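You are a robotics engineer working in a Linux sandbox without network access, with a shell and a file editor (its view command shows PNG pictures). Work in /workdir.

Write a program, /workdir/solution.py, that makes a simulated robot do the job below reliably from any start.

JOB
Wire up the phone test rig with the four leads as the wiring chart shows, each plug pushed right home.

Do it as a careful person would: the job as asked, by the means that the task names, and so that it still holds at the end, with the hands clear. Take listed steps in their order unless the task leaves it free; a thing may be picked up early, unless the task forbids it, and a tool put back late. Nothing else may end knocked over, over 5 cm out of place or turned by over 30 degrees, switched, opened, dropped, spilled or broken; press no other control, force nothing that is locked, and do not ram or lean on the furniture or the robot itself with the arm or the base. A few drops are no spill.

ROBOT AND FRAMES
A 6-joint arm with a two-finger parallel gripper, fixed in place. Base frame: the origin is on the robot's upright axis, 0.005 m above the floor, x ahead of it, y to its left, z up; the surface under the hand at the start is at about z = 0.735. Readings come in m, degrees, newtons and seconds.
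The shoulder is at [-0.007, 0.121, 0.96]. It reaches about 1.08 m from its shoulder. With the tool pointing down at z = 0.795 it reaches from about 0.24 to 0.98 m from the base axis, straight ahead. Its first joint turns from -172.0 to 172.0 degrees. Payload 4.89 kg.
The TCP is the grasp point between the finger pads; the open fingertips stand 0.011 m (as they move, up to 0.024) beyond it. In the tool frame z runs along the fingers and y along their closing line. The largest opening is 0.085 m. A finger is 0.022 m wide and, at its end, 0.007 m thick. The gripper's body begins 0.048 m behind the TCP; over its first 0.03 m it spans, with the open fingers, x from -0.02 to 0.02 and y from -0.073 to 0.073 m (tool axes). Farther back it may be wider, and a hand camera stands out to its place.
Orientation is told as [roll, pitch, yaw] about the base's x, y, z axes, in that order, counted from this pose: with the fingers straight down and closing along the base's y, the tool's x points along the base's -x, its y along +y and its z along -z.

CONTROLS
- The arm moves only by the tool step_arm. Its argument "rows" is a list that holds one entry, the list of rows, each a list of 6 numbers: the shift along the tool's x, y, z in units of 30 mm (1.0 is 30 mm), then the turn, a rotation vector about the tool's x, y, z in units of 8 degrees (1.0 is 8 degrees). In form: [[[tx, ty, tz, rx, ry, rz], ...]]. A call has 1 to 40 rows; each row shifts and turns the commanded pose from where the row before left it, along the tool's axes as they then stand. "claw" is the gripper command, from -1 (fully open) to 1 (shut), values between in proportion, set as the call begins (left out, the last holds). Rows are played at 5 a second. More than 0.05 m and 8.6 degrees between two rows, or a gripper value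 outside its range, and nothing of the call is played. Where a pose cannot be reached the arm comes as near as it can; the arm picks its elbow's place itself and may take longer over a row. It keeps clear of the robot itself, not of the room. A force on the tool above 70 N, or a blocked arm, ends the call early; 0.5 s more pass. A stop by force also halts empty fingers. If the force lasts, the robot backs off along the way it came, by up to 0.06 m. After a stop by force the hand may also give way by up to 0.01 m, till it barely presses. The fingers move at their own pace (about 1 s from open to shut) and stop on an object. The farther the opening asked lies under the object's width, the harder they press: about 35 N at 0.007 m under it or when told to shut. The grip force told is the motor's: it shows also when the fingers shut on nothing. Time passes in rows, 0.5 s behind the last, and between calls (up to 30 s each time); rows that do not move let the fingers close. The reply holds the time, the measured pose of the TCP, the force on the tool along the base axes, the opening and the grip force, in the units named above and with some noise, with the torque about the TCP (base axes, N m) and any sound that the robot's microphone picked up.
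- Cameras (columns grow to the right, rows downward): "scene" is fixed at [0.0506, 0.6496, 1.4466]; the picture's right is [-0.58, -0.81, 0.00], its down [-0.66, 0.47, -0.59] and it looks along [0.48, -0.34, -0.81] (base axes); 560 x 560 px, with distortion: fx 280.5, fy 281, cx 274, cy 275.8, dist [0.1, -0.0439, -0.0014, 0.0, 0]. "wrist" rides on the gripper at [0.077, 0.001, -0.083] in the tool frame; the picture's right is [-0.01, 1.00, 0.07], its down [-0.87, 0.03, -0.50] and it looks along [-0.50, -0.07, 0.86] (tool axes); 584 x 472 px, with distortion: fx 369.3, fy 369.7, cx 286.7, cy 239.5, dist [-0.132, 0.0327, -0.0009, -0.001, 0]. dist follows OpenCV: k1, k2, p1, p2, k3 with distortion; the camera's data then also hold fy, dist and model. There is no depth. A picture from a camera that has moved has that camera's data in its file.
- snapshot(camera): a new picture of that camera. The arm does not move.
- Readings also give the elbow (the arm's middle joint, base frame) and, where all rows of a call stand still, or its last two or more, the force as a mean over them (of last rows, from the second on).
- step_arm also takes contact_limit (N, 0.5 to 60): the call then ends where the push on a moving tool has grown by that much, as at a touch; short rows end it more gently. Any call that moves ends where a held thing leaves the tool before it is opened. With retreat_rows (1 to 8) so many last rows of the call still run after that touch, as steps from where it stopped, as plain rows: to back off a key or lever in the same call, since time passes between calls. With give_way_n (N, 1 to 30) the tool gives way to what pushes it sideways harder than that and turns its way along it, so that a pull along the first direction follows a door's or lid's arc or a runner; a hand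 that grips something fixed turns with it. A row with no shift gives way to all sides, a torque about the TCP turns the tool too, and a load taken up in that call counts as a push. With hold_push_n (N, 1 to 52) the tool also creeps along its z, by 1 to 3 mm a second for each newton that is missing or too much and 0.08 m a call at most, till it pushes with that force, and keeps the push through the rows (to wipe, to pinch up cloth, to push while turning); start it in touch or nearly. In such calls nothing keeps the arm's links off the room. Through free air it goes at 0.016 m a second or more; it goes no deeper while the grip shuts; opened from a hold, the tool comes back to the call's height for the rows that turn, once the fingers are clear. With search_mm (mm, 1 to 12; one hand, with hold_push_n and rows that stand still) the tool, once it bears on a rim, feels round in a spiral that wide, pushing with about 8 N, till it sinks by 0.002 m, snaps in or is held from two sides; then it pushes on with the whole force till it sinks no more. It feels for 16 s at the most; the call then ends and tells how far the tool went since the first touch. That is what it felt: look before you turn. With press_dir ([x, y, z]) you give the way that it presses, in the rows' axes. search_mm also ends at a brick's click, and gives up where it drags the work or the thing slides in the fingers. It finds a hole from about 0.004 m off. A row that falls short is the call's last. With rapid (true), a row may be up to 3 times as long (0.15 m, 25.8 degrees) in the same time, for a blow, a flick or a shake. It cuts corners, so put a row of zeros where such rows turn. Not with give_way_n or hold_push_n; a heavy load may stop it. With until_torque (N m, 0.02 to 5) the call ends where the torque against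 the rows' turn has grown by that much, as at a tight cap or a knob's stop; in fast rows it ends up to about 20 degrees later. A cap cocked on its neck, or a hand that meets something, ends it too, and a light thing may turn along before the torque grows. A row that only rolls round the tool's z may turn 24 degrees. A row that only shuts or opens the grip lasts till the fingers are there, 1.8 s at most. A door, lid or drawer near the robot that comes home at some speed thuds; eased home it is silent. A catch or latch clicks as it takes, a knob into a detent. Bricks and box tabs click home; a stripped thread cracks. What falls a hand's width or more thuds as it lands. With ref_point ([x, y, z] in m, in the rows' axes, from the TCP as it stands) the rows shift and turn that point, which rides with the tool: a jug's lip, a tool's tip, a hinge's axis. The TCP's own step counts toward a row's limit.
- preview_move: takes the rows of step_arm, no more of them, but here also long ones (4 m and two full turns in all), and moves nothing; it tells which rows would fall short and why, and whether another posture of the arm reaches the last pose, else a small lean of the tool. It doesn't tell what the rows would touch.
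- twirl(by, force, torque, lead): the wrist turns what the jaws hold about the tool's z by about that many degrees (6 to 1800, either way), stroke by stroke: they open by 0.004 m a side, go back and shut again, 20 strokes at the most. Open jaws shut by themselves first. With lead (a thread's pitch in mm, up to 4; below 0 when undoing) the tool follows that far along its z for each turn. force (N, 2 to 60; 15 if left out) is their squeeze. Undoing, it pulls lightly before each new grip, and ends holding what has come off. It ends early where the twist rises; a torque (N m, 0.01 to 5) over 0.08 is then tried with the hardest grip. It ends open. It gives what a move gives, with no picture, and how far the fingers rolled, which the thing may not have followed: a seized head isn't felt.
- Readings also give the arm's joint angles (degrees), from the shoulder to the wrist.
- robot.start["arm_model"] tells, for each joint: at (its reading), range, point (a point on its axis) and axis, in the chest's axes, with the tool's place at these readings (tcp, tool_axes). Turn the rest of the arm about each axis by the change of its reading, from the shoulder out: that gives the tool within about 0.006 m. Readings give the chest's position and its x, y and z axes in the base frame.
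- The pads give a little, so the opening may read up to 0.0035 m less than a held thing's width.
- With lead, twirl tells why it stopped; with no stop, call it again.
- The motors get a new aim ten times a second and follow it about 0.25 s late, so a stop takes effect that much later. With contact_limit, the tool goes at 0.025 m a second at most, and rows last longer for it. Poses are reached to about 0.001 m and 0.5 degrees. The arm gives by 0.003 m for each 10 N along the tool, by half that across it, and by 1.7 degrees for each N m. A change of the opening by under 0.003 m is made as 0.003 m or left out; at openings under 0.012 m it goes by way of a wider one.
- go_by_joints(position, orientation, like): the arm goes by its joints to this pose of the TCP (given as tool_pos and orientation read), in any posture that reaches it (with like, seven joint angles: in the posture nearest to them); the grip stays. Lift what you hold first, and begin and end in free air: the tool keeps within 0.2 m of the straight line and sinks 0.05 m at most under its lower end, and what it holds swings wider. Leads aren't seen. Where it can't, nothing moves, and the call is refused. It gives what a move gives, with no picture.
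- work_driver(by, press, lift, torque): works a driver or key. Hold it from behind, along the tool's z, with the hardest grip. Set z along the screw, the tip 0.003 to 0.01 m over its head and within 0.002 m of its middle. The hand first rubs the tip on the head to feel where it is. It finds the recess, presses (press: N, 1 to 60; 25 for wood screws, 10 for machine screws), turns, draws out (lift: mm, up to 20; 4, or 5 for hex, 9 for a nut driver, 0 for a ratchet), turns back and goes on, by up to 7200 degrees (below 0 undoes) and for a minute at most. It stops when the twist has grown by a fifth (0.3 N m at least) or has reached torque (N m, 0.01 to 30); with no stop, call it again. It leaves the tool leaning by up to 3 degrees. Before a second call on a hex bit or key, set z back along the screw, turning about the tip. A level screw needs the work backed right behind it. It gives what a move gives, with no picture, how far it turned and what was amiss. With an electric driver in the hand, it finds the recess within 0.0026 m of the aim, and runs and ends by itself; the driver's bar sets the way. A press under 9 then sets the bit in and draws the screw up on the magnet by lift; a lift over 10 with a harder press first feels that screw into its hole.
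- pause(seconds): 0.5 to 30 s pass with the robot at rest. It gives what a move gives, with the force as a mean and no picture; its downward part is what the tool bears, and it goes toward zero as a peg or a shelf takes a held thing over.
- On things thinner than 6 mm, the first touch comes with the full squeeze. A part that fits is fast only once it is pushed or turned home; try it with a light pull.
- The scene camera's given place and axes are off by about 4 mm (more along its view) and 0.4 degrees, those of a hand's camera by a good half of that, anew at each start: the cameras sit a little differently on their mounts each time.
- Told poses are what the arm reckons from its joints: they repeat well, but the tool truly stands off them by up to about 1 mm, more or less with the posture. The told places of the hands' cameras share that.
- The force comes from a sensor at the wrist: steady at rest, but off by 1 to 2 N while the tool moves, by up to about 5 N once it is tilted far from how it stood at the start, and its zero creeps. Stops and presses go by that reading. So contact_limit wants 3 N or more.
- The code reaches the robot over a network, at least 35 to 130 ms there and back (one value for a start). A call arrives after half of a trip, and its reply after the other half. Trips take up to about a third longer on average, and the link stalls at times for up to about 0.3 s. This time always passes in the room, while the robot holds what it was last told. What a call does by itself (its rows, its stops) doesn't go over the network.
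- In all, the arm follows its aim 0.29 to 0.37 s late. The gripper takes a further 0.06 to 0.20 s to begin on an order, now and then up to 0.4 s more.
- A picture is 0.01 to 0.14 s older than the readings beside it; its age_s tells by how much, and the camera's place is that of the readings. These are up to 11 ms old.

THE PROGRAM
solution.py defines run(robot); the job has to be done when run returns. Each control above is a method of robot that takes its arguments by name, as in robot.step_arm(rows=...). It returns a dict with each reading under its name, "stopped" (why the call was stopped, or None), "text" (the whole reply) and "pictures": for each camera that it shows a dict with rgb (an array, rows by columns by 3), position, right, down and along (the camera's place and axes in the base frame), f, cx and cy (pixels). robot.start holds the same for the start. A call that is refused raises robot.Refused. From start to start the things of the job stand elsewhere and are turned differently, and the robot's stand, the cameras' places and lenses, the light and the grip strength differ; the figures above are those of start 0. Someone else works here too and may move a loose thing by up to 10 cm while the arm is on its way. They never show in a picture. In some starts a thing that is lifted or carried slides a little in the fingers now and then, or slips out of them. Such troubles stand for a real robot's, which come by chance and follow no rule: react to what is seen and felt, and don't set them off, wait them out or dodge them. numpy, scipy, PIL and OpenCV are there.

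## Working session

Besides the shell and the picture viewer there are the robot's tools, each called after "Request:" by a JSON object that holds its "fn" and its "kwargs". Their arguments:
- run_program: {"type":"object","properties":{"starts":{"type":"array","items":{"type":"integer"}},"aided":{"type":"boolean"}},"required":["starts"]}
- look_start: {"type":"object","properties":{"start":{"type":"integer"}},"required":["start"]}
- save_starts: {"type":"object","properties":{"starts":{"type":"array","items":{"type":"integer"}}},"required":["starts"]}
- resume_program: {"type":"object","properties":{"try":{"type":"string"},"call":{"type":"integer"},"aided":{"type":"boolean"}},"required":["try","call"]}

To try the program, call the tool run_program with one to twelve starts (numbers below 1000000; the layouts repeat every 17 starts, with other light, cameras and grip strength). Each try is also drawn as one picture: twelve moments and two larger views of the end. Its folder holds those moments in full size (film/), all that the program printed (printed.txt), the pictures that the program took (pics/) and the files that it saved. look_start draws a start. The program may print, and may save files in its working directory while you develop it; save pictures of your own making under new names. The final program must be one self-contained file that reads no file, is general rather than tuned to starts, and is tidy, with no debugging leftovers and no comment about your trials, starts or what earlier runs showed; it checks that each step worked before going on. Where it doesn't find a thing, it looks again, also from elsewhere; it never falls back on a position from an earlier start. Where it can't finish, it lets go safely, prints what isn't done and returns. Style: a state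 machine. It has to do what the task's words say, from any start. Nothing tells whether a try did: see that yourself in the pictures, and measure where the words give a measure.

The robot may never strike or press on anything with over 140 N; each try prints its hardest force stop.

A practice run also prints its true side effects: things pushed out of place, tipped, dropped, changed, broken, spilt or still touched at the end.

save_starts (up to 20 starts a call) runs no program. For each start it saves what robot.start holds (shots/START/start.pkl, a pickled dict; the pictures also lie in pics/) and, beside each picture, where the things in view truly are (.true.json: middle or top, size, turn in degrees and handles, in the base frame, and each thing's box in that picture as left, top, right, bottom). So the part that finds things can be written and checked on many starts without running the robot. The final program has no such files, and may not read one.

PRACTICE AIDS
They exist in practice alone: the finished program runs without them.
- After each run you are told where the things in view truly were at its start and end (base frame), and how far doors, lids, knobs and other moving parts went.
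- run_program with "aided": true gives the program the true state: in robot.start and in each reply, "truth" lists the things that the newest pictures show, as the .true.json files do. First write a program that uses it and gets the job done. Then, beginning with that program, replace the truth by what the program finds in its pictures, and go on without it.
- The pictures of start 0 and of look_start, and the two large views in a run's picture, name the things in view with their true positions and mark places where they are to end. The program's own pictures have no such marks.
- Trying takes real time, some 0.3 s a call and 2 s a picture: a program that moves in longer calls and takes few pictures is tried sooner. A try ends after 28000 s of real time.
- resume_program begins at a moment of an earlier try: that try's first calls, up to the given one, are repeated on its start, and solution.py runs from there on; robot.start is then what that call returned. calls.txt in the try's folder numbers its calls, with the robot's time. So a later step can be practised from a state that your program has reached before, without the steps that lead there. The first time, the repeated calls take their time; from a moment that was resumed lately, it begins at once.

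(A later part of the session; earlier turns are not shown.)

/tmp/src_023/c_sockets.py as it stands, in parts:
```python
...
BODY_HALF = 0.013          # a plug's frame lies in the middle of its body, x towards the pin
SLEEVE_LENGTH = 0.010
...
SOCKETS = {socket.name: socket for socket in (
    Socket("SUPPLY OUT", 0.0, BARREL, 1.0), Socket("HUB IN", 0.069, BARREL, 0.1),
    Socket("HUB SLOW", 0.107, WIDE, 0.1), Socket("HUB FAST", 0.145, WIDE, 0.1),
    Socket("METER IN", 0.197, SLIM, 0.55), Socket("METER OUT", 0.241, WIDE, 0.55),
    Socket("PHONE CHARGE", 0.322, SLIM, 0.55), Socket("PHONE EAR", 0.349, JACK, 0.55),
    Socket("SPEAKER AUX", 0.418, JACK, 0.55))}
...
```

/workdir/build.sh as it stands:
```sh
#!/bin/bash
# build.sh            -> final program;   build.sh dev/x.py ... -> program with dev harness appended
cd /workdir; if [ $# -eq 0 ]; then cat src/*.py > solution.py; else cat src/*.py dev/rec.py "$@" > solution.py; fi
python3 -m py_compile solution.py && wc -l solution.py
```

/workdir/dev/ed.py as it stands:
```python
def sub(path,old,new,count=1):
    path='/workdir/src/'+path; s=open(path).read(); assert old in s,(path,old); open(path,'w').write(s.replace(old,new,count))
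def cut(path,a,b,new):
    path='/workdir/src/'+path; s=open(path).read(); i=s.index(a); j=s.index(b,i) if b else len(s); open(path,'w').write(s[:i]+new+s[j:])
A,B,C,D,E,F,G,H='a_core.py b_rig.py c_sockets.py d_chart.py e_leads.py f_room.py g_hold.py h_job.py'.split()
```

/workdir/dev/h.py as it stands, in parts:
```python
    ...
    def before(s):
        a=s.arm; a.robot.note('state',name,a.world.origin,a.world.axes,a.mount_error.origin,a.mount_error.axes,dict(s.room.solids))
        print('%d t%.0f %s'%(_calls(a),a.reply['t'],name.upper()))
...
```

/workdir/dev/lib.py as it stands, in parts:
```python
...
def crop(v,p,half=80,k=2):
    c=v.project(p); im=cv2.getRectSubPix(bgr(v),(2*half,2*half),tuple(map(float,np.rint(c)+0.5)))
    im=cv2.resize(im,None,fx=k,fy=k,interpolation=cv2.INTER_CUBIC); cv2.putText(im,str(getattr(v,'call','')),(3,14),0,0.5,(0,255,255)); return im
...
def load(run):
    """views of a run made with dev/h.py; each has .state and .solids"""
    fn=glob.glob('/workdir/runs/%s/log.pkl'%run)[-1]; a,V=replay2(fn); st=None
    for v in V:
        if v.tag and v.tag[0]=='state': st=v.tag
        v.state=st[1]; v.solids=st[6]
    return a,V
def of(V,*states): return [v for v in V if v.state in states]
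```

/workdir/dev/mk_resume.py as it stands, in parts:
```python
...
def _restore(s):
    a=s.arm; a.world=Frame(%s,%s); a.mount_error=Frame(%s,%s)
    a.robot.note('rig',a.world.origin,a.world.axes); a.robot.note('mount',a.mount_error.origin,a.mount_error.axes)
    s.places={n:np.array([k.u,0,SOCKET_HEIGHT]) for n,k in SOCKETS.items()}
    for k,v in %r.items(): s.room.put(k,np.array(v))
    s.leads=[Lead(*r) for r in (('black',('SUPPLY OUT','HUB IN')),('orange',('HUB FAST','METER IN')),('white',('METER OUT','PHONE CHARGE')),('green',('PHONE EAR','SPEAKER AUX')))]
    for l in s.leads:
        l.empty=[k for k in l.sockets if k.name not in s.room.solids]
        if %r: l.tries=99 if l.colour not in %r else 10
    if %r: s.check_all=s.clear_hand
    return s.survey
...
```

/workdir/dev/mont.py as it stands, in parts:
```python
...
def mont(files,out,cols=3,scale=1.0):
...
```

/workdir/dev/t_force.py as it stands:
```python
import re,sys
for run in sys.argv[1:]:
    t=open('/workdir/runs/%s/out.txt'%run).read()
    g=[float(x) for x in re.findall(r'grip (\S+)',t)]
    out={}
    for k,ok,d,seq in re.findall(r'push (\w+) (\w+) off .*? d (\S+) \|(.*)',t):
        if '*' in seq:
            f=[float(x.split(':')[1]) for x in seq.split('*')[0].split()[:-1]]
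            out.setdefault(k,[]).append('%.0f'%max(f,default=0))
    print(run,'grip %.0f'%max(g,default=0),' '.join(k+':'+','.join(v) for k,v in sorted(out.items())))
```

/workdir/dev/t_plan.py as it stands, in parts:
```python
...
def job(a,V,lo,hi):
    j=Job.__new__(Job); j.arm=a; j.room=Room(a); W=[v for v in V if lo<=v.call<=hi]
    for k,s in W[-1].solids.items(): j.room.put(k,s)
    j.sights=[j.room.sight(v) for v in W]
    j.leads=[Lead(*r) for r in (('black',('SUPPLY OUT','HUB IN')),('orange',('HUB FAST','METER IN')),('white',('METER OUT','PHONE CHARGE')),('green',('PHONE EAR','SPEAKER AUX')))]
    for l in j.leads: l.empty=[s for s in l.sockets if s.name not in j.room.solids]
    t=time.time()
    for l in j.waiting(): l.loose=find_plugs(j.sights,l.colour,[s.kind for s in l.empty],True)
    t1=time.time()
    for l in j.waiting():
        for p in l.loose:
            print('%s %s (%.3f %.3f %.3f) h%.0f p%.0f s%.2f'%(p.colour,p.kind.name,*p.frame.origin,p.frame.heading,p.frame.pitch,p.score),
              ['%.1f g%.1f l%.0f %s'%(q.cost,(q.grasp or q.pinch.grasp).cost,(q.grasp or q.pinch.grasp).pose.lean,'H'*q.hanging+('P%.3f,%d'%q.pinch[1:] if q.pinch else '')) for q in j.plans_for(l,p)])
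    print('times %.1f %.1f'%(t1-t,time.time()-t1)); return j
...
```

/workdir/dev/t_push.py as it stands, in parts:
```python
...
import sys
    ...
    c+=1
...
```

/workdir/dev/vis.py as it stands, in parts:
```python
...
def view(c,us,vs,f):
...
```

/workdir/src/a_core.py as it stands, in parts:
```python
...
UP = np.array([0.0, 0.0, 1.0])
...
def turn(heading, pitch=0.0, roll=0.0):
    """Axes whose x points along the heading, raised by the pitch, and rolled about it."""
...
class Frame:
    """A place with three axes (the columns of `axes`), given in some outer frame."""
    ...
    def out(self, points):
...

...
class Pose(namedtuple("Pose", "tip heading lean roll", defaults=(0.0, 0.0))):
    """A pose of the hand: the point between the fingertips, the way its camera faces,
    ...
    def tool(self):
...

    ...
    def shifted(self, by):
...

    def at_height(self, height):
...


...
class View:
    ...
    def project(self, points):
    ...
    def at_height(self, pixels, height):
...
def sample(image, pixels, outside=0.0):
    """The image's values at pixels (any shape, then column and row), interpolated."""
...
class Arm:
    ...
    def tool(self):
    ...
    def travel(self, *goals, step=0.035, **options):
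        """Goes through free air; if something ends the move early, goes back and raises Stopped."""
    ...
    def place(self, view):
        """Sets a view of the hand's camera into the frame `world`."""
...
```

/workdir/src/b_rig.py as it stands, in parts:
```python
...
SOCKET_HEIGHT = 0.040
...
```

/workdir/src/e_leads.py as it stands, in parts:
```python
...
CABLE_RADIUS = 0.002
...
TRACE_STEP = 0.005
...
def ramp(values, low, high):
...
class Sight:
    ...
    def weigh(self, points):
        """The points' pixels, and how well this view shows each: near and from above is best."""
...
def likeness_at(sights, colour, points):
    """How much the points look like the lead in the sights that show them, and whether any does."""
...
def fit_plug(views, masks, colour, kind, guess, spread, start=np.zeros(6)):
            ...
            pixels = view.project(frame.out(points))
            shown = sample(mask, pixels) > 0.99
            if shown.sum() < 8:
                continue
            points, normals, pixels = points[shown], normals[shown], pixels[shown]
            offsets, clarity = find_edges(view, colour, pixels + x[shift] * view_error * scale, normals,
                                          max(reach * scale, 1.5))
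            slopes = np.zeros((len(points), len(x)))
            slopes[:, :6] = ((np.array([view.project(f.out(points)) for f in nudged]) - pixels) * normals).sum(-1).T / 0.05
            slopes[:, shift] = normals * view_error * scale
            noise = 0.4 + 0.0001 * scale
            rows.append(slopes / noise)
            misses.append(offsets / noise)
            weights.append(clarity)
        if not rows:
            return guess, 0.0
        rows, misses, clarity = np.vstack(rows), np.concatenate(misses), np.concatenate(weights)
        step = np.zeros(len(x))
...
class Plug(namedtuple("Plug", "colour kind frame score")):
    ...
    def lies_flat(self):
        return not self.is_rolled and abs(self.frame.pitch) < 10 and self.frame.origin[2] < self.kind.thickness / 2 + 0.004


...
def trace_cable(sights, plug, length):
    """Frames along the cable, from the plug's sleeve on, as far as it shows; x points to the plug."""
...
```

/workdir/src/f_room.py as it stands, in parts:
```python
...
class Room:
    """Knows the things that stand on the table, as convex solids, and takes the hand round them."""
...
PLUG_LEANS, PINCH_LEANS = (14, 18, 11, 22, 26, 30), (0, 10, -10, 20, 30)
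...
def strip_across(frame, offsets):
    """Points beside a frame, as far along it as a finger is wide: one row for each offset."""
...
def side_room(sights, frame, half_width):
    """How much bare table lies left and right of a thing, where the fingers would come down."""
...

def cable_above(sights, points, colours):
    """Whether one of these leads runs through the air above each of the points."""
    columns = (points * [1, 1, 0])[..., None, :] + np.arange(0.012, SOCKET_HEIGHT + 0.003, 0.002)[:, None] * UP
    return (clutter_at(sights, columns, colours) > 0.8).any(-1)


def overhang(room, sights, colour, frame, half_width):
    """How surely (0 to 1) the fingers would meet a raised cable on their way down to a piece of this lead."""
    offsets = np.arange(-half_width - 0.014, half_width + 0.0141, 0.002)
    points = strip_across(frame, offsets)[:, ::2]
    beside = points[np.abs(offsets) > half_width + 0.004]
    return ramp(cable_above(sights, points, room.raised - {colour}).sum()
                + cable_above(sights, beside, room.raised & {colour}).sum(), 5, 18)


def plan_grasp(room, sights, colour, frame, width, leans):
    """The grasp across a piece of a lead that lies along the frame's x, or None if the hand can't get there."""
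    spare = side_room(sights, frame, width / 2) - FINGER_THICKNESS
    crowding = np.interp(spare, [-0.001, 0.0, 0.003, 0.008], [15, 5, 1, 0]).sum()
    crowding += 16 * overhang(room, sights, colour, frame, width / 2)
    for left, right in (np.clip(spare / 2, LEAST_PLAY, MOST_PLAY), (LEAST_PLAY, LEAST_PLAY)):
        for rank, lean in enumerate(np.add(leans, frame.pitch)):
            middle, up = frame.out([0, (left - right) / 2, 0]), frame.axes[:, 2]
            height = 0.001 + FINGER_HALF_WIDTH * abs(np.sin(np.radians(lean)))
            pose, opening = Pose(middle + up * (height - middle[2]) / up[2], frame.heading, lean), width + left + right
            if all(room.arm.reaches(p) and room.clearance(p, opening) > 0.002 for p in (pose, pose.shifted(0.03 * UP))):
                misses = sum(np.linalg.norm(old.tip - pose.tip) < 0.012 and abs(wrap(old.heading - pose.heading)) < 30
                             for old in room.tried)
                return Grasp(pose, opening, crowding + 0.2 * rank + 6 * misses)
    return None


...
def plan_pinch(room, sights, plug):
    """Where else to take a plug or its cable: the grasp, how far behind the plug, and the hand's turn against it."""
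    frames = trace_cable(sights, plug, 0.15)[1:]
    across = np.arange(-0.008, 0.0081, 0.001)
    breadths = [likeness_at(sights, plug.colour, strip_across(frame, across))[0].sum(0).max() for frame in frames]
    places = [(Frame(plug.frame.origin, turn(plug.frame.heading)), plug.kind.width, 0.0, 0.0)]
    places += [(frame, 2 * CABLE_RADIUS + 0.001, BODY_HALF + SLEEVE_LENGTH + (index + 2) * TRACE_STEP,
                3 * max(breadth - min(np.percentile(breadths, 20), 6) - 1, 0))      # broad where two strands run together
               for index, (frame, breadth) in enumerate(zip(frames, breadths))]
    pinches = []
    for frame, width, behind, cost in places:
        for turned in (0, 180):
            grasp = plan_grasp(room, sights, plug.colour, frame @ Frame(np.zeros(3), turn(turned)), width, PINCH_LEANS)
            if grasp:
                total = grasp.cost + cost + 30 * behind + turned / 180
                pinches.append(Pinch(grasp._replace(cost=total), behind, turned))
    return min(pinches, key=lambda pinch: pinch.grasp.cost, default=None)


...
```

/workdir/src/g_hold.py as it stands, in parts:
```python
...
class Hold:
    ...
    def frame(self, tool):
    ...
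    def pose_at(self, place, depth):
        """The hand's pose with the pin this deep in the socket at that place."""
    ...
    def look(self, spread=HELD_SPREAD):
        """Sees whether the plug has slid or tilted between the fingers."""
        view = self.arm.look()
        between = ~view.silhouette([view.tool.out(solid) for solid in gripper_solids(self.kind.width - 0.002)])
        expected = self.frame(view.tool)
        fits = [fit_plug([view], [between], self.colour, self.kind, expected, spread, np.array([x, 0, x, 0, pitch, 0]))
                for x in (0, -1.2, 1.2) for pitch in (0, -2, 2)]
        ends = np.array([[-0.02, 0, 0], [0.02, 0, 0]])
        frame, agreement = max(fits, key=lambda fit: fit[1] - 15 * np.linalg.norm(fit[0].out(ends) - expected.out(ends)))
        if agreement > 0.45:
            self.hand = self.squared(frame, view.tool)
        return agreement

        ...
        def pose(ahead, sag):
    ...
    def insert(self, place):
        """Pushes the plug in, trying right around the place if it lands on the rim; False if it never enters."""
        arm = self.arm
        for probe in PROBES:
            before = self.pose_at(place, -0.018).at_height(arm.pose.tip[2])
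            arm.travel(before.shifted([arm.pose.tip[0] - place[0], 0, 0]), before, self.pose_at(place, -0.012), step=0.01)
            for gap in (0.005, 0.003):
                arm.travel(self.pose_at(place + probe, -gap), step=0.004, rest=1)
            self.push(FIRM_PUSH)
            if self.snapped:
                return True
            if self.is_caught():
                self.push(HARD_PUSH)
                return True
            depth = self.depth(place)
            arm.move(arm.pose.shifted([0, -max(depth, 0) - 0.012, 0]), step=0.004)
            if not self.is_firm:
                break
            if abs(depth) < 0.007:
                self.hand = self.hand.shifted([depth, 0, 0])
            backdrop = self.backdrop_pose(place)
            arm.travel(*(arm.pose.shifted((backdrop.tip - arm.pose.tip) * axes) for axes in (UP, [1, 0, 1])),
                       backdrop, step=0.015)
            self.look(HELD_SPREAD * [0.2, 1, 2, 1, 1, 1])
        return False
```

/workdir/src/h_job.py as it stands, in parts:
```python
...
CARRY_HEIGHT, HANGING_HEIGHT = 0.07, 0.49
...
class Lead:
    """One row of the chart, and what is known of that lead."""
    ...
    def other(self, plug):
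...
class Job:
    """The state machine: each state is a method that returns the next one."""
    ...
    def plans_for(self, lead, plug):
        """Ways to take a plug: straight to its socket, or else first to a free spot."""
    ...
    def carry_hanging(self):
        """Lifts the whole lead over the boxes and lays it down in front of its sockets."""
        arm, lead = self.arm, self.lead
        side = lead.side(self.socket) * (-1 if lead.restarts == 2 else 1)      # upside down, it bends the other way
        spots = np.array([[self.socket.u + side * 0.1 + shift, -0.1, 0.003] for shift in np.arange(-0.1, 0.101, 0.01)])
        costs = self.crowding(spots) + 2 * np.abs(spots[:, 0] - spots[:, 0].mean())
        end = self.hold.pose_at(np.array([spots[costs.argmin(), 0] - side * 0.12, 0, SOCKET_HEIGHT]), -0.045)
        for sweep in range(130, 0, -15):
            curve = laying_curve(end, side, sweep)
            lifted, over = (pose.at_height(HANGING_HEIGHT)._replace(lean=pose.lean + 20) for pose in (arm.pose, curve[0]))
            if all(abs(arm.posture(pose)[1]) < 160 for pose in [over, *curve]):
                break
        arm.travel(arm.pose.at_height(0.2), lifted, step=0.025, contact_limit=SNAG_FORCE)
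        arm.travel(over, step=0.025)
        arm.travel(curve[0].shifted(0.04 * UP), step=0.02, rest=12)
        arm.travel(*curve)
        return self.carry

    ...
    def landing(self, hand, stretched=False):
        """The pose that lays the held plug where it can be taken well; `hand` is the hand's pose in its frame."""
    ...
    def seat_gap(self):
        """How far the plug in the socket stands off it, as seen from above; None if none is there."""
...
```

```bash
cd /workdir && sed -i 's/^    t=time.time()$/    j.room.raised={l.colour for l in j.leads if len(l.empty)<2}; t=time.time()/' dev/t_plan.py && sed -i 's/^    if %r: s.check_all=s.clear_hand/    s.room.raised={l.colour for l in s.leads if len(l.empty)<2}\n&/' dev/mk_resume.py && python3 dev/t_plan.py 023_start31 251-251 251-255 | tail -8; python3 dev/t_plan.py 023_start29 512-512 512-516
cat > dev/t_seat.py <<'E'
# seat_gap offline on the check_all views
import sys
exec(open('/workdir/dev/lib.py').read())
ROWS=(('black',('SUPPLY OUT','HUB IN')),('orange',('HUB FAST','METER IN')),('white',('METER OUT','PHONE CHARGE')),('green',('PHONE EAR','SPEAKER AUX')))
for run in sys.argv[1:]:
    a,V=load(run); j=Job.__new__(Job); j.arm=a; j.room=Room(a); j.room.go=lambda *x,**k:None; j.leads=[Lead(*r) for r in ROWS]
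    j.places={n:np.array([k.u,0,SOCKET_HEIGHT]) for n,k in SOCKETS.items()}; out=[]
    for v in of(V,'check_all')[-8:]:
        c=v.at_height(np.array([v.lens[0,2],v.lens[1,2]-65]),0.04); j.socket=min(SOCKETS.values(),key=lambda k:abs(k.u-c[0])); a.look=lambda:v
        g=j.seat_gap(); out.append('None' if g is None else '%4.1f'%(g*1000))
    print(run,*out)
E
python3 dev/t_seat.py $(cd runs; ls -d 023*)
cat > /tmp/p5.py <<'E'
import sys,time
sys.argv=['x']; __name__='x'
exec(open('/workdir/dev/t_plan.py').read())
a,V=load('023_start31'); j=job(a,V,251,255); l=j.leads[2]; j.socket=l.empty[0]; j.plan=list(j.plans_for(l,l.loose[0]))[-1]
a.aim=a.world@j.plan.pinch.grasp.pose.tool()
for st in (False,True):
    t=time.time(); print(j.landing(Pose(np.array([-.04,0,0]),0,0),st),time.time()-t)
l.empty=list(l.sockets); print(j.landing(Pose(np.array([0,0,0]),0,14,50),True))
E
python3 /tmp/p5.py
```

```text
-- 251-251
white wide (0.200 -0.090 0.005) h130 p-0 s0.71 ['30.6 g31.0 l14 ', '10.0 g1.0 l0 P0.033,0']
times 0.1 0.5
-- 251-255
white wide (0.200 -0.091 0.005) h131 p-0 s0.75 ['15.6 g16.0 l14 ', '10.0 g1.0 l0 P0.033,0']
times 0.2 0.8
-- 512-512
green jack (0.331 -0.079 0.005) h121 p-0 s0.89 ['16.2 g16.0 l14 ', '25.2 g16.2 l0 P0.000,0']
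times 0.1 0.6
-- 512-516
green jack (0.331 -0.078 0.005) h121 p-0 s0.88 ['16.8 g16.6 l14 ', '25.8 g16.8 l0 P0.000,0']
times 0.2 0.9
023_start18 -0.7 -0.3  0.4  0.2  0.9  0.8 -0.2  0.2
023_start22 -0.5  0.5  0.5  0.4  1.1  0.6  0.7 -0.2
023_start24 -0.6 -0.3 -0.1  0.1  0.3  0.6 -0.2 -0.6
023_start25  0.1  0.2  0.2  0.5  0.7  1.7 -0.1 -0.4
023_start26 -0.5  0.1  0.1 -0.1 -0.2  0.2 -0.6 -0.6
023_start27 -0.4  0.0  0.3 -0.0  0.2  1.0 -0.2  0.4
023_start28 -0.1  0.8  0.4  0.3  0.2  0.2 -0.2  0.3
023_start29  0.3  1.5  0.1  0.2  0.3  1.0 -0.3  0.3
023_start30 -0.5  0.1 -0.1  0.0  0.2  0.6  0.3 -0.6
023_start31 None None -0.2  0.5  0.3 -0.1  0.2 -0.5
023_start32 -0.2 -0.0  0.3 -0.2  0.4  0.6 -0.5 -0.4
023_start33  0.3  0.7  1.4  0.5  1.6  0.9 -1.1  0.0
white wide (0.200 -0.091 0.005) h131 p-0 s0.75 ['15.6 g16.0 l14 ', '10.0 g1.0 l0 P0.033,0']
times 0.2 0.8
Pose(tip=array([ 0.2795, -0.128 ,  0.006 ]), heading=np.float64(108.15), lean=0, roll=0.0) 0.2519693374633789
Pose(tip=array([ 0.1438, -0.1486,  0.006 ]), heading=np.float64(-147.7040236140568), lean=0, roll=0.0) 0.8522827625274658
Pose(tip=array([ 0.5  , -0.11 ,  0.006]), heading=np.float64(-3.677707263129243), lean=14, roll=50)
```

```bash
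cd /workdir && cat > /tmp/p5.py <<'E'
import sys,time
sys.argv=['x']; __name__='x'
exec(open('/workdir/dev/t_plan.py').read())
a,V=load('023_start29'); j=job(a,V,512,516); l=j.leads[3]; p=l.loose[0]
fr=trace_cable(j.sights,p,0.15); print(len(fr))
for f in fr[::3]:
    g=plan_grasp(j.room,j.sights,'green',f,0.005,PINCH_LEANS); print(f.origin,round(f.heading),g and g.cost,side_room(j.sights,f,.0025),overhang(j.room,j.sights,'green',f,.0025),likeness_at(j.sights,'green',f.origin[None])[0])
P=p.frame.out(np.linspace([-.02,0,-.002],[-.08,0,-.002],7))
for s in j.sights: print(likeness_at([s],'green',P)[0])
mont([crop(s.view,p.frame.origin,100,2) for s in j.sights],'/workdir/v/a.png',3,1)
E
python3 /tmp/p5.py
```

```text
green jack (0.331 -0.078 0.005) h121 p-0 s0.88 ['16.8 g16.6 l14 ', '25.8 g16.8 l0 P0.000,0']
times 0.2 0.8
30
[ 0.3457 -0.1023  0.003 ] 121 8.615384615384615 [0.021 0.021] 0.5384615384615384 [1.]
[ 0.3539 -0.1148  0.003 ] 124 16.0 [0.021 0.021] 1.0 [1.]
[ 0.3621 -0.1274  0.003 ] 121 16.0 [0.021 0.021] 1.0 [1.]
[ 0.3703 -0.1399  0.003 ] 124 16.0 [0.021 0.021] 1.0 [1.]
[ 0.3794 -0.1519  0.003 ] 127 16.0 [0.021 0.021] 1.0 [1.]
[ 0.3897 -0.1628  0.003 ] 136 16.0 [0.021 0.021] 1.0 [1.]
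[ 0.4015 -0.172   0.003 ] 145 16.0 [0.021 0.021] 1.0 [1.]
[ 0.4138 -0.1805  0.003 ] 145 16.0 [0.021 0.021] 1.0 [1.]
[ 0.4261 -0.1891  0.003 ] 145 16.0 [0.021 0.021] 1.0 [1.]
[ 0.4398 -0.1951  0.003 ] 163 16.0 [0.021 0.021] 1.0 [1.]
[1.     1.     1.     1.     1.     1.     0.9783]
[1.     1.     1.     1.     1.     1.     0.7173]
[1. 1. 1. 1. 1. 1. 1.]
```

View /workdir/v/a.png

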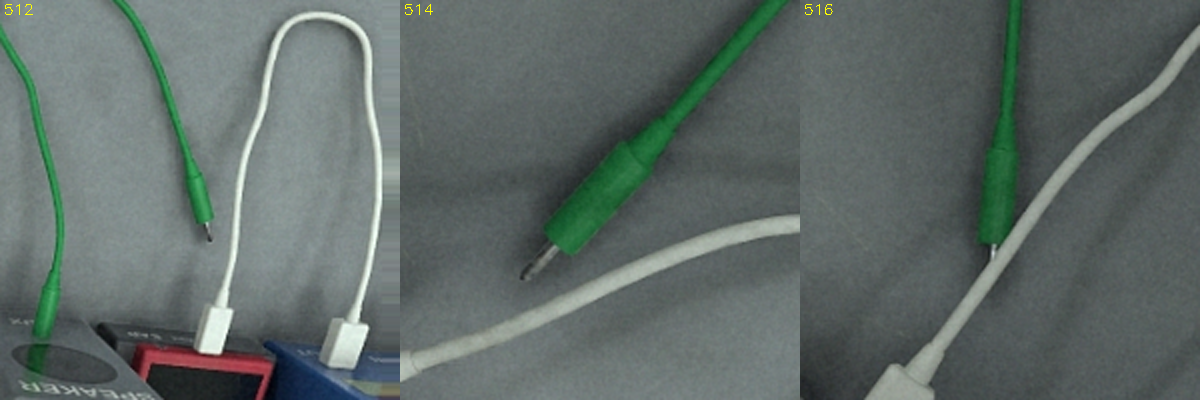

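```bash
cd /workdir && cat > /tmp/e4.py <<'E'
exec(open('dev/ed.py').read())
cut(F,"def cable_above(","def plan_grasp(",'''def cable_above(sights, points, colours):
    """Whether the sights agree that one of these leads runs through the air above each of the points."""
    columns = (points * [1, 1, 0])[..., None, :] + np.arange(0.012, SOCKET_HEIGHT + 0.003, 0.002)[:, None] * UP
    sums, counts = np.zeros((len(colours),) + columns.shape[:-1]), 0
    for sight in sights:
        pixels, weight = sight.weigh(columns)
        counts = counts + (weight > 0)
        for total, colour in zip(sums, colours):
            total += (weight > 0) * sample(sight.likeness[colour], pixels)
    return (sums > 0.75 * counts).any(axis=(0, -1))


def overhang(sights, frame, half_width, colours):
    """How surely (0 to 1) the fingers would meet one of these leads on their way down to a thing."""
    points = strip_across(frame, np.arange(-half_width - 0.014, half_width + 0.0141, 0.002))[:, ::2]
    return ramp(cable_above(sights, points, colours).sum(), 4, 16)


''')
sub(F,"overhang(room, sights, colour, frame, width / 2)","overhang(sights, frame, width / 2, room.raised - {colour})")
sub(F,"""            grasp = plan_grasp(room, sights, plug.colour, frame @ Frame(np.zeros(3), turn(turned)), width, PINCH_LEANS)
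""","""            facing = frame @ Frame(np.zeros(3), turn(turned))
            grasp = plan_grasp(room, sights, plug.colour, facing, width, PINCH_LEANS)
""")
sub(F,"""    places += [(frame, 2 * CABLE_RADIUS + 0.001, BODY_HALF + SLEEVE_LENGTH + (index + 2) * TRACE_STEP,
                3 * max(breadth - min(np.percentile(breadths, 20), 6) - 1, 0))      # broad where two strands run together
               for index, (frame, breadth) in enumerate(zip(frames, breadths))]
""","""    for index, (frame, breadth) in enumerate(zip(frames, breadths), 2):
        doubling = max(breadth - min(np.percentile(breadths, 20), 6) - 1, 0)      # where two strands run together
        places.append((frame, 2 * CABLE_RADIUS + 0.001, BODY_HALF + SLEEVE_LENGTH + index * TRACE_STEP, 3 * doubling))
""")
sub(E,"""            slopes[:, :6] = ((np.array([view.project(f.out(points)) for f in nudged]) - pixels) * normals).sum(-1).T / 0.05
""","""            shifts = np.array([view.project(other.out(points)) for other in nudged]) - pixels
            slopes[:, :6] = (shifts * normals).sum(-1).T / 0.05
""")
sub(E,"""        return not self.is_rolled and abs(self.frame.pitch) < 10 and self.frame.origin[2] < self.kind.thickness / 2 + 0.004
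""","""        low = self.frame.origin[2] < self.kind.thickness / 2 + 0.004
        return low and not self.is_rolled and abs(self.frame.pitch) < 10
""")
sub(G,"""        frame, agreement = max(fits, key=lambda fit: fit[1] - 15 * np.linalg.norm(fit[0].out(ends) - expected.out(ends)))
""","""        merits = [share - 15 * np.linalg.norm(frame.out(ends) - expected.out(ends)) for frame, share in fits]
        frame, agreement = fits[np.argmax(merits)]
""")
sub(G,"""            arm.travel(before.shifted([arm.pose.tip[0] - place[0], 0, 0]), before, self.pose_at(place, -0.012), step=0.01)
""","""            drawn_back = before.shifted([arm.pose.tip[0] - place[0], 0, 0])
            arm.travel(drawn_back, before, self.pose_at(place, -0.012), step=0.01)
""")
sub(H,"""            lifted, over = (pose.at_height(HANGING_HEIGHT)._replace(lean=pose.lean + 20) for pose in (arm.pose, curve[0]))
""","""            lifted, over = (pose.at_height(HANGING_HEIGHT)._replace(lean=pose.lean + 20)
                            for pose in (arm.pose, curve[0]))
""")
E
python3 /tmp/e4.py; sed -i 's/^            o=cable_above.*/            o=cable_above(sights,P[::2,::2],raised-{col}).sum(); own=0/' dev/t_over.py; python3 dev/t_over.py $(cd runs; ls -d 023*) | tr '\n' ';'; python3 dev/t_plan.py 023_start29 512-516;  ./build.sh dev/h.py
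```

```text
22 orange o1 own0 440;29 green o18 own0 518;31 white o32 own0 257;31 white o32 own0 271;-- 512-516
green jack (0.331 -0.078 0.005) h121 p-0 s0.88 ['16.8 g16.6 l14 ', '10.1 g1.1 l0 P0.038,0']
times 0.2 0.7
2034 solution.py
```

Request:
{"fn": "run_program", "kwargs": {"starts": [25,29,31,200,201,202,203,204,205,206,207,208]}}

```text
start 25: the program ran to its end; ended at 1874 s after 935 calls; force stops 0; side effects: none; picture: runs/024_start25/film.png
truly, at the start (base frame, m): black lead middle [0.219, 0.618, 0.745]; black barrel plug middle [0.304, 0.681, 0.748], turned -50.0 degrees; black barrel plug middle [0.283, 0.692, 0.747], turned -34.0 degrees; orange lead middle [0.183, 0.506, 0.744]; orange wide plug middle [0.247, 0.589, 0.747], turned -49.0 degrees; orange slim plug middle [0.259, 0.57, 0.746], turned -34.0 degrees; white lead middle [0.751, 0.128, 0.744]; white wide plug middle [0.777, 0.23, 0.747], turned -26.0 degrees; green lead middle [0.64, 0.074, 0.744]
truly, at the end (base frame, m): black lead middle [0.273, 0.403, 0.771]; black barrel plug middle [0.371, 0.444, 0.781], turned -47.0 degrees; black barrel plug middle [0.321, 0.49, 0.781], turned 133.0 degrees; orange lead middle [0.354, 0.267, 0.753]; orange wide plug middle [0.246, 0.327, 0.747], turned 24.0 degrees; orange slim plug middle [0.464, 0.355, 0.781], turned -43.0 degrees; white lead middle [0.461, 0.224, 0.762]; white wide plug middle [0.498, 0.326, 0.781], turned -42.0 degrees; white slim plug middle [0.557, 0.27, 0.781], turned -43.0 degrees; green lead middle [0.539, 0.152, 0.762]; green jack plug middle [0.579, 0.255, 0.781], turned -43.0 degrees; green jack plug middle [0.63, 0.208, 0.781], turned -43.0 degrees
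left ['HUB FAST'] tries [3, 21, 4, 2] cpu 114

start 29: the program ran to its end; ended at 927 s after 484 calls; force stops 0; side effects: none; picture: runs/024_start29/film.png
truly, at the start (base frame, m): black lead middle [0.267, 0.626, 0.75]; black barrel plug middle [0.292, 0.735, 0.753], turned -52.0 degrees; black barrel plug middle [0.394, 0.637, 0.753], turned -75.0 degrees; orange lead middle [0.157, 0.535, 0.749]; orange wide plug middle [0.216, 0.56, 0.752], turned -105.0 degrees; orange slim plug middle [0.276, 0.565, 0.751], turned -66.0 degrees; white lead middle [0.795, 0.086, 0.749]; white wide plug middle [0.829, 0.177, 0.752], turned -40.0 degrees; white slim plug middle [0.861, 0.172, 0.751], turned -32.0 degrees; green lead middle [0.74, 0.204, 0.749]; green jack plug middle [0.812, 0.295, 0.752], turned -48.0 degrees; green jack plug middle [0.854, 0.205, 0.752], turned -76.0 degrees
truly, at the end (base frame, m): black lead middle [0.276, 0.381, 0.768]; black barrel plug middle [0.312, 0.482, 0.787], turned -42.0 degrees; black barrel plug middle [0.364, 0.436, 0.787], turned -41.0 degrees; orange lead middle [0.373, 0.295, 0.769]; orange wide plug middle [0.421, 0.386, 0.787], turned -41.0 degrees; orange slim plug middle [0.459, 0.351, 0.787], turned -41.0 degrees; white lead middle [0.458, 0.22, 0.769]; white wide plug middle [0.493, 0.322, 0.787], turned -41.0 degrees; white slim plug middle [0.553, 0.268, 0.787], turned -41.0 degrees; green lead middle [0.538, 0.151, 0.767]; green jack plug middle [0.575, 0.253, 0.787], turned -42.0 degrees; green jack plug middle [0.627, 0.207, 0.787], turned -41.0 degrees
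left [] tries [2, 2, 2, 2] cpu 43

start 31: the program ran to its end; ended at 1198 s after 560 calls; force stops 0; side effects: none; picture: runs/024_start31/film.png
truly, at the start (base frame, m): black lead middle [0.308, 0.625, 0.734]; black barrel plug middle [0.385, 0.641, 0.737], turned -89.0 degrees; black barrel plug middle [0.408, 0.685, 0.737], turned -58.0 degrees; orange lead middle [0.287, 0.383, 0.734]; orange wide plug middle [0.275, 0.487, 0.737], turned 1.0 degrees; orange slim plug middle [0.329, 0.48, 0.736], turned -17.0 degrees; white lead middle [0.863, 0.016, 0.733]; white wide plug middle [0.864, 0.129, 0.737], turned -10.0 degrees; white slim plug middle [0.885, 0.102, 0.736], turned 18.0 degrees; green lead middle [0.747, 0.121, 0.734]; green jack plug middle [0.824, 0.19, 0.736], turned -82.0 degrees; green jack plug middle [0.851, 0.156, 0.736], turned -58.0 degrees
truly, at the end (base frame, m): black lead middle [0.336, 0.343, 0.752]; black barrel plug middle [0.411, 0.388, 0.771], turned -50.0 degrees; black barrel plug middle [0.366, 0.441, 0.771], turned -49.0 degrees; orange lead middle [0.394, 0.257, 0.753]; orange wide plug middle [0.461, 0.33, 0.771], turned -49.0 degrees; orange slim plug middle [0.493, 0.29, 0.771], turned -50.0 degrees; white lead middle [0.475, 0.177, 0.755]; white wide plug middle [0.523, 0.258, 0.771], turned -49.0 degrees; white slim plug middle [0.574, 0.195, 0.771], turned -50.0 degrees; green lead middle [0.547, 0.077, 0.752]; green jack plug middle [0.595, 0.177, 0.771], turned -50.0 degrees; green jack plug middle [0.64, 0.125, 0.771], turned -49.0 degrees
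left [] tries [2, 2, 10, 2] cpu 67

start 200: the program ran to its end; ended at 870 s after 449 calls; force stops 0; side effects: none; picture: runs/024_start200/film.png
truly, at the start (base frame, m): black lead middle [0.409, 0.64, 0.736]; black barrel plug middle [0.457, 0.719, 0.739], turned -21.0 degrees; black barrel plug middle [0.496, 0.704, 0.739], turned -21.0 degrees; orange lead middle [0.269, 0.499, 0.735]; orange wide plug middle [0.291, 0.614, 0.738], turned -19.0 degrees; orange slim plug middle [0.36, 0.552, 0.737], turned -34.0 degrees; white lead middle [0.866, 0.133, 0.735]; white wide plug middle [0.842, 0.23, 0.738], turned -38.0 degrees; white slim plug middle [0.96, 0.218, 0.737], turned -39.0 degrees; green lead middle [0.855, 0.324, 0.736]; green jack plug middle [0.879, 0.424, 0.738], turned 8.0 degrees; green jack plug middle [0.853, 0.428, 0.738], turned -1.0 degrees
truly, at the end (base frame, m): black lead middle [0.338, 0.472, 0.756]; black barrel plug middle [0.401, 0.543, 0.773], turned -46.0 degrees; black barrel plug middle [0.449, 0.493, 0.773], turned -46.0 degrees; orange lead middle [0.447, 0.351, 0.755]; orange wide plug middle [0.502, 0.439, 0.773], turned -46.0 degrees; orange slim plug middle [0.537, 0.401, 0.773], turned -46.0 degrees; white lead middle [0.532, 0.266, 0.753]; white wide plug middle [0.569, 0.37, 0.773], turned -46.0 degrees; white slim plug middle [0.625, 0.311, 0.773], turned -45.0 degrees; green lead middle [0.595, 0.212, 0.754]; green jack plug middle [0.694, 0.245, 0.773], turned -46.0 degrees; green jack plug middle [0.646, 0.295, 0.773], turned -46.0 degrees
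left [] tries [3, 2, 2, 2] cpu 67

start 201: the program ran to its end; ended at 873 s after 434 calls; force stops 0; side effects: none; picture: runs/024_start201/film.png
truly, at the start (base frame, m): black lead middle [0.302, 0.625, 0.734]; black barrel plug middle [0.365, 0.636, 0.737], turned -95.0 degrees; black barrel plug middle [0.413, 0.682, 0.737], turned -68.0 degrees; orange lead middle [0.295, 0.377, 0.734]; orange wide plug middle [0.275, 0.478, 0.737], turned 9.0 degrees; orange slim plug middle [0.329, 0.479, 0.736], turned -13.0 degrees; white lead middle [0.865, 0.014, 0.732]; white wide plug middle [0.864, 0.13, 0.737], turned -11.0 degrees; white slim plug middle [0.881, 0.092, 0.736], turned 29.0 degrees; green lead middle [0.741, 0.116, 0.734]; green jack plug middle [0.822, 0.198, 0.736], turned -70.0 degrees; green jack plug middle [0.835, 0.147, 0.736], turned -49.0 degrees
truly, at the end (base frame, m): black lead middle [0.311, 0.363, 0.767]; black barrel plug middle [0.411, 0.388, 0.772], turned -100.0 degrees; black barrel plug middle [0.366, 0.441, 0.771], turned -50.0 degrees; orange lead middle [0.401, 0.245, 0.753]; orange wide plug middle [0.461, 0.33, 0.771], turned -49.0 degrees; orange slim plug middle [0.493, 0.29, 0.771], turned -49.0 degrees; white lead middle [0.474, 0.162, 0.752]; white wide plug middle [0.523, 0.257, 0.771], turned -49.0 degrees; white slim plug middle [0.575, 0.195, 0.771], turned -49.0 degrees; green lead middle [0.546, 0.077, 0.752]; green jack plug middle [0.595, 0.177, 0.771], turned -49.0 degrees; green jack plug middle [0.639, 0.124, 0.771], turned -49.0 degrees
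left [] tries [2, 2, 2, 2] cpu 66

start 202: the program ran to its end; ended at 1040 s after 558 calls; force stops 0; side effects: none; picture: runs/024_start202/film.png
truly, at the start (base frame, m): black lead middle [0.229, 0.628, 0.741]; black barrel plug middle [0.255, 0.73, 0.744], turned -10.0 degrees; black barrel plug middle [0.302, 0.705, 0.744], turned -35.0 degrees; orange lead middle [0.466, 0.607, 0.752]; orange wide plug middle [0.399, 0.686, 0.743], turned 2.0 degrees; orange slim plug middle [0.441, 0.683, 0.742], turned -2.0 degrees; white lead middle [0.873, 0.086, 0.737]; white wide plug middle [0.799, 0.159, 0.743], turned 23.0 degrees; white slim plug middle [0.888, 0.205, 0.742], turned 2.0 degrees; green lead middle [0.757, 0.244, 0.74]; green jack plug middle [0.837, 0.321, 0.743], turned -71.0 degrees; green jack plug middle [0.833, 0.302, 0.743], turned -59.0 degrees
truly, at the end (base frame, m): black lead middle [0.309, 0.407, 0.76]; black barrel plug middle [0.349, 0.503, 0.778], turned -39.0 degrees; black barrel plug middle [0.403, 0.46, 0.778], turned -39.0 degrees; orange lead middle [0.467, 0.305, 0.768]; orange wide plug middle [0.462, 0.412, 0.778], turned -39.0 degrees; orange slim plug middle [0.501, 0.378, 0.778], turned -39.0 degrees; white lead middle [0.508, 0.245, 0.76]; white wide plug middle [0.536, 0.351, 0.778], turned -39.0 degrees; white slim plug middle [0.598, 0.299, 0.777], turned -40.0 degrees; green lead middle [0.569, 0.2, 0.763]; green jack plug middle [0.675, 0.241, 0.778], turned 141.0 degrees; green jack plug middle [0.622, 0.285, 0.778], turned 141.0 degrees
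left [] tries [2, 3, 2, 3] cpu 77

start 203: the program ran to its end; ended at 980 s after 529 calls; force stops 0; side effects: none; picture: runs/024_start203/film.png
truly, at the start (base frame, m): black lead middle [0.438, 0.568, 0.747]; black barrel plug middle [0.424, 0.676, 0.75], turned -1.0 degrees; black barrel plug middle [0.499, 0.661, 0.75], turned -18.0 degrees; orange lead middle [0.501, 0.518, 0.747]; orange wide plug middle [0.546, 0.579, 0.75], turned -45.0 degrees; orange slim plug middle [0.568, 0.613, 0.749], turned -2.0 degrees; white lead middle [0.8, -0.021, 0.748]; white wide plug middle [0.902, -0.025, 0.75], turned -92.0 degrees; white slim plug middle [0.897, 0.003, 0.749], turned -87.0 degrees; green lead middle [0.892, 0.128, 0.747]
truly, at the end (base frame, m): black lead middle [0.459, 0.351, 0.767]; black barrel plug middle [0.515, 0.44, 0.785], turned -50.0 degrees; black barrel plug middle [0.56, 0.387, 0.785], turned -51.0 degrees; orange lead middle [0.534, 0.269, 0.766]; orange wide plug middle [0.608, 0.328, 0.784], turned -51.0 degrees; orange slim plug middle [0.64, 0.287, 0.784], turned -51.0 degrees; white lead middle [0.617, 0.158, 0.767]; white wide plug middle [0.668, 0.254, 0.784], turned -50.0 degrees; white slim plug middle [0.718, 0.19, 0.784], turned -51.0 degrees; green lead middle [0.702, 0.064, 0.767]; green jack plug middle [0.738, 0.172, 0.784], turned -51.0 degrees; green jack plug middle [0.782, 0.119, 0.785], turned -52.0 degrees
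left [] tries [2, 3, 2, 3] cpu 83

start 204: the program ran to its end; ended at 1022 s after 510 calls; force stops 0; side effects: none; picture: runs/024_start204/film.png
truly, at the start (base frame, m): black lead middle [0.346, 0.567, 0.741]; orange lead middle [0.392, 0.572, 0.738]; white lead middle [0.927, 0.097, 0.738]; white wide plug middle [0.933, 0.182, 0.741], turned -56.0 degrees; white slim plug middle [1.032, 0.168, 0.74], turned -34.0 degrees; green lead middle [0.888, 0.202, 0.738]; green jack plug middle [1.003, 0.224, 0.74], turned -73.0 degrees
truly, at the end (base frame, m): black lead middle [0.447, 0.422, 0.757]; black barrel plug middle [0.496, 0.515, 0.775], turned -46.0 degrees; black barrel plug middle [0.544, 0.465, 0.775], turned -46.0 degrees; orange lead middle [0.558, 0.312, 0.755]; orange wide plug middle [0.597, 0.411, 0.775], turned -46.0 degrees; orange slim plug middle [0.632, 0.373, 0.775], turned -46.0 degrees; white lead middle [0.618, 0.246, 0.758]; white wide plug middle [0.664, 0.342, 0.775], turned -46.0 degrees; white slim plug middle [0.72, 0.283, 0.776], turned -46.0 degrees; green lead middle [0.701, 0.163, 0.756]; green jack plug middle [0.741, 0.267, 0.775], turned -46.0 degrees; green jack plug middle [0.79, 0.218, 0.775], turned -46.0 degrees
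left [] tries [6, 2, 2, 2] cpu 75

start 205: the program ran to its end; ended at 1097 s after 628 calls; force stops 0; side effects: none; picture: runs/024_start205/film.png
truly, at the start (base frame, m): black lead middle [0.333, 0.702, 0.734]; orange lead middle [0.268, 0.465, 0.734]; orange wide plug middle [0.274, 0.59, 0.737], turned -12.0 degrees; orange slim plug middle [0.379, 0.495, 0.736], turned -55.0 degrees; white lead middle [0.883, 0.148, 0.734]; white wide plug middle [0.868, 0.252, 0.737], turned -3.0 degrees; white slim plug middle [0.91, 0.249, 0.736], turned -3.0 degrees; green lead middle [0.737, 0.135, 0.734]; green jack plug middle [0.822, 0.204, 0.736], turned -58.0 degrees; green jack plug middle [0.825, 0.185, 0.736], turned -47.0 degrees
truly, at the end (base frame, m): black lead middle [0.36, 0.436, 0.754]; black barrel plug middle [0.402, 0.533, 0.771], turned -41.0 degrees; black barrel plug middle [0.454, 0.488, 0.771], turned -41.0 degrees; orange lead middle [0.467, 0.345, 0.753]; orange wide plug middle [0.513, 0.439, 0.771], turned -41.0 degrees; orange slim plug middle [0.552, 0.404, 0.771], turned -41.0 degrees; white lead middle [0.552, 0.272, 0.753]; white wide plug middle [0.585, 0.376, 0.771], turned -41.0 degrees; white slim plug middle [0.646, 0.323, 0.771], turned -43.0 degrees; green lead middle [0.628, 0.216, 0.754]; green jack plug middle [0.722, 0.263, 0.772], turned -40.0 degrees; green jack plug middle [0.669, 0.308, 0.771], turned -40.0 degrees
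left [] tries [2, 2, 3, 3] cpu 43

start 206: the program ran to its end; ended at 1854 s after 844 calls; force stops 0; side effects: none; picture: runs/024_start206/film.png
truly, at the start (base frame, m): black lead middle [0.524, 0.553, 0.74]; black barrel plug middle [0.587, 0.631, 0.743], turned -59.0 degrees; black barrel plug middle [0.609, 0.615, 0.743], turned -57.0 degrees; orange lead middle [0.681, 0.505, 0.742]; orange wide plug middle [0.739, 0.513, 0.743], turned -28.0 degrees; orange slim plug middle [0.753, 0.445, 0.742], turned -71.0 degrees; white lead middle [0.982, -0.094, 0.738]; white wide plug middle [0.97, 0.005, 0.743], turned -13.0 degrees; white slim plug middle [1.025, 0.009, 0.742], turned -12.0 degrees; green lead middle [0.94, -0.015, 0.741]; green jack plug middle [0.994, 0.067, 0.742], turned -33.0 degrees; green jack plug middle [0.978, 0.089, 0.742], turned -11.0 degrees
truly, at the end (base frame, m): black lead middle [0.52, 0.319, 0.759]; black barrel plug middle [0.572, 0.415, 0.778], turned -51.0 degrees; black barrel plug middle [0.614, 0.361, 0.777], turned -52.0 degrees; orange lead middle [0.587, 0.144, 0.733]; orange wide plug middle [0.533, 0.088, 0.628], turned -56.0 degrees; orange slim plug middle [0.692, 0.259, 0.777], turned 127.0 degrees; white lead middle [0.67, 0.128, 0.758]; white wide plug middle [0.72, 0.225, 0.777], turned -52.0 degrees; white slim plug middle [0.769, 0.16, 0.778], turned -52.0 degrees; green lead middle [0.73, 0.059, 0.759]; green jack plug middle [0.831, 0.087, 0.777], turned -52.0 degrees; green jack plug middle [0.789, 0.141, 0.777], turned -52.0 degrees
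left ['HUB FAST'] tries [2, 21, 3, 2] cpu 133

start 207: the program ran to its end; ended at 847 s after 449 calls; force stops 0; side effects: none; picture: runs/024_start207/film.png
truly, at the start (base frame, m): black lead middle [0.156, 0.668, 0.744]; black barrel plug middle [0.194, 0.767, 0.747], turned -39.0 degrees; black barrel plug middle [0.222, 0.747, 0.747], turned -25.0 degrees; orange lead middle [0.252, 0.685, 0.744]; orange wide plug middle [0.293, 0.782, 0.747], turned -40.0 degrees; orange slim plug middle [0.348, 0.74, 0.746], turned -52.0 degrees; white lead middle [0.779, 0.221, 0.744]; white slim plug middle [0.88, 0.26, 0.746], turned -22.0 degrees; green lead middle [0.683, 0.161, 0.744]; green jack plug middle [0.665, 0.265, 0.746], turned 15.0 degrees; green jack plug middle [0.682, 0.263, 0.746], turned 22.0 degrees
truly, at the end (base frame, m): black lead middle [0.313, 0.502, 0.764]; black barrel plug middle [0.353, 0.602, 0.781], turned -42.0 degrees; black barrel plug middle [0.404, 0.555, 0.781], turned -42.0 degrees; orange lead middle [0.412, 0.414, 0.761]; orange wide plug middle [0.46, 0.504, 0.781], turned -42.0 degrees; orange slim plug middle [0.498, 0.469, 0.781], turned -42.0 degrees; white lead middle [0.495, 0.34, 0.762]; white wide plug middle [0.532, 0.44, 0.781], turned -42.0 degrees; white slim plug middle [0.592, 0.385, 0.781], turned -41.0 degrees; green lead middle [0.563, 0.279, 0.764]; green jack plug middle [0.614, 0.37, 0.781], turned -42.0 degrees; green jack plug middle [0.665, 0.324, 0.781], turned -42.0 degrees
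left [] tries [2, 2, 3, 3] cpu 54

start 208: the program ran to its end; ended at 929 s after 473 calls; force stops 0; side effects: none; picture: runs/024_start208/film.png
truly, at the start (base frame, m): black lead middle [0.139, 0.527, 0.74]; black barrel plug middle [0.176, 0.626, 0.743], turned -36.0 degrees; black barrel plug middle [0.195, 0.612, 0.743], turned -18.0 degrees; orange lead middle [0.483, 0.522, 0.741]; orange wide plug middle [0.465, 0.57, 0.742], turned -102.0 degrees; orange slim plug middle [0.532, 0.619, 0.741], turned -33.0 degrees; white lead middle [0.765, 0.176, 0.739]; white wide plug middle [0.872, 0.201, 0.742], turned -98.0 degrees; white slim plug middle [0.857, 0.18, 0.741], turned -65.0 degrees; green lead middle [0.655, -0.023, 0.739]; green jack plug middle [0.612, 0.077, 0.742], turned 8.0 degrees; green jack plug middle [0.671, 0.085, 0.742], turned 17.0 degrees
truly, at the end (base frame, m): black lead middle [0.263, 0.402, 0.759]; black barrel plug middle [0.31, 0.499, 0.777], turned -46.0 degrees; black barrel plug middle [0.358, 0.45, 0.777], turned -46.0 degrees; orange lead middle [0.406, 0.292, 0.759]; orange wide plug middle [0.411, 0.395, 0.777], turned -46.0 degrees; orange slim plug middle [0.446, 0.357, 0.777], turned -46.0 degrees; white lead middle [0.438, 0.223, 0.759]; white wide plug middle [0.478, 0.326, 0.776], turned -46.0 degrees; white slim plug middle [0.533, 0.267, 0.777], turned -46.0 degrees; green lead middle [0.5, 0.158, 0.759]; green jack plug middle [0.555, 0.25, 0.777], turned -46.0 degrees; green jack plug middle [0.603, 0.201, 0.777], turned -46.0 degrees
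left [] tries [2, 2, 5, 2] cpu 60
```

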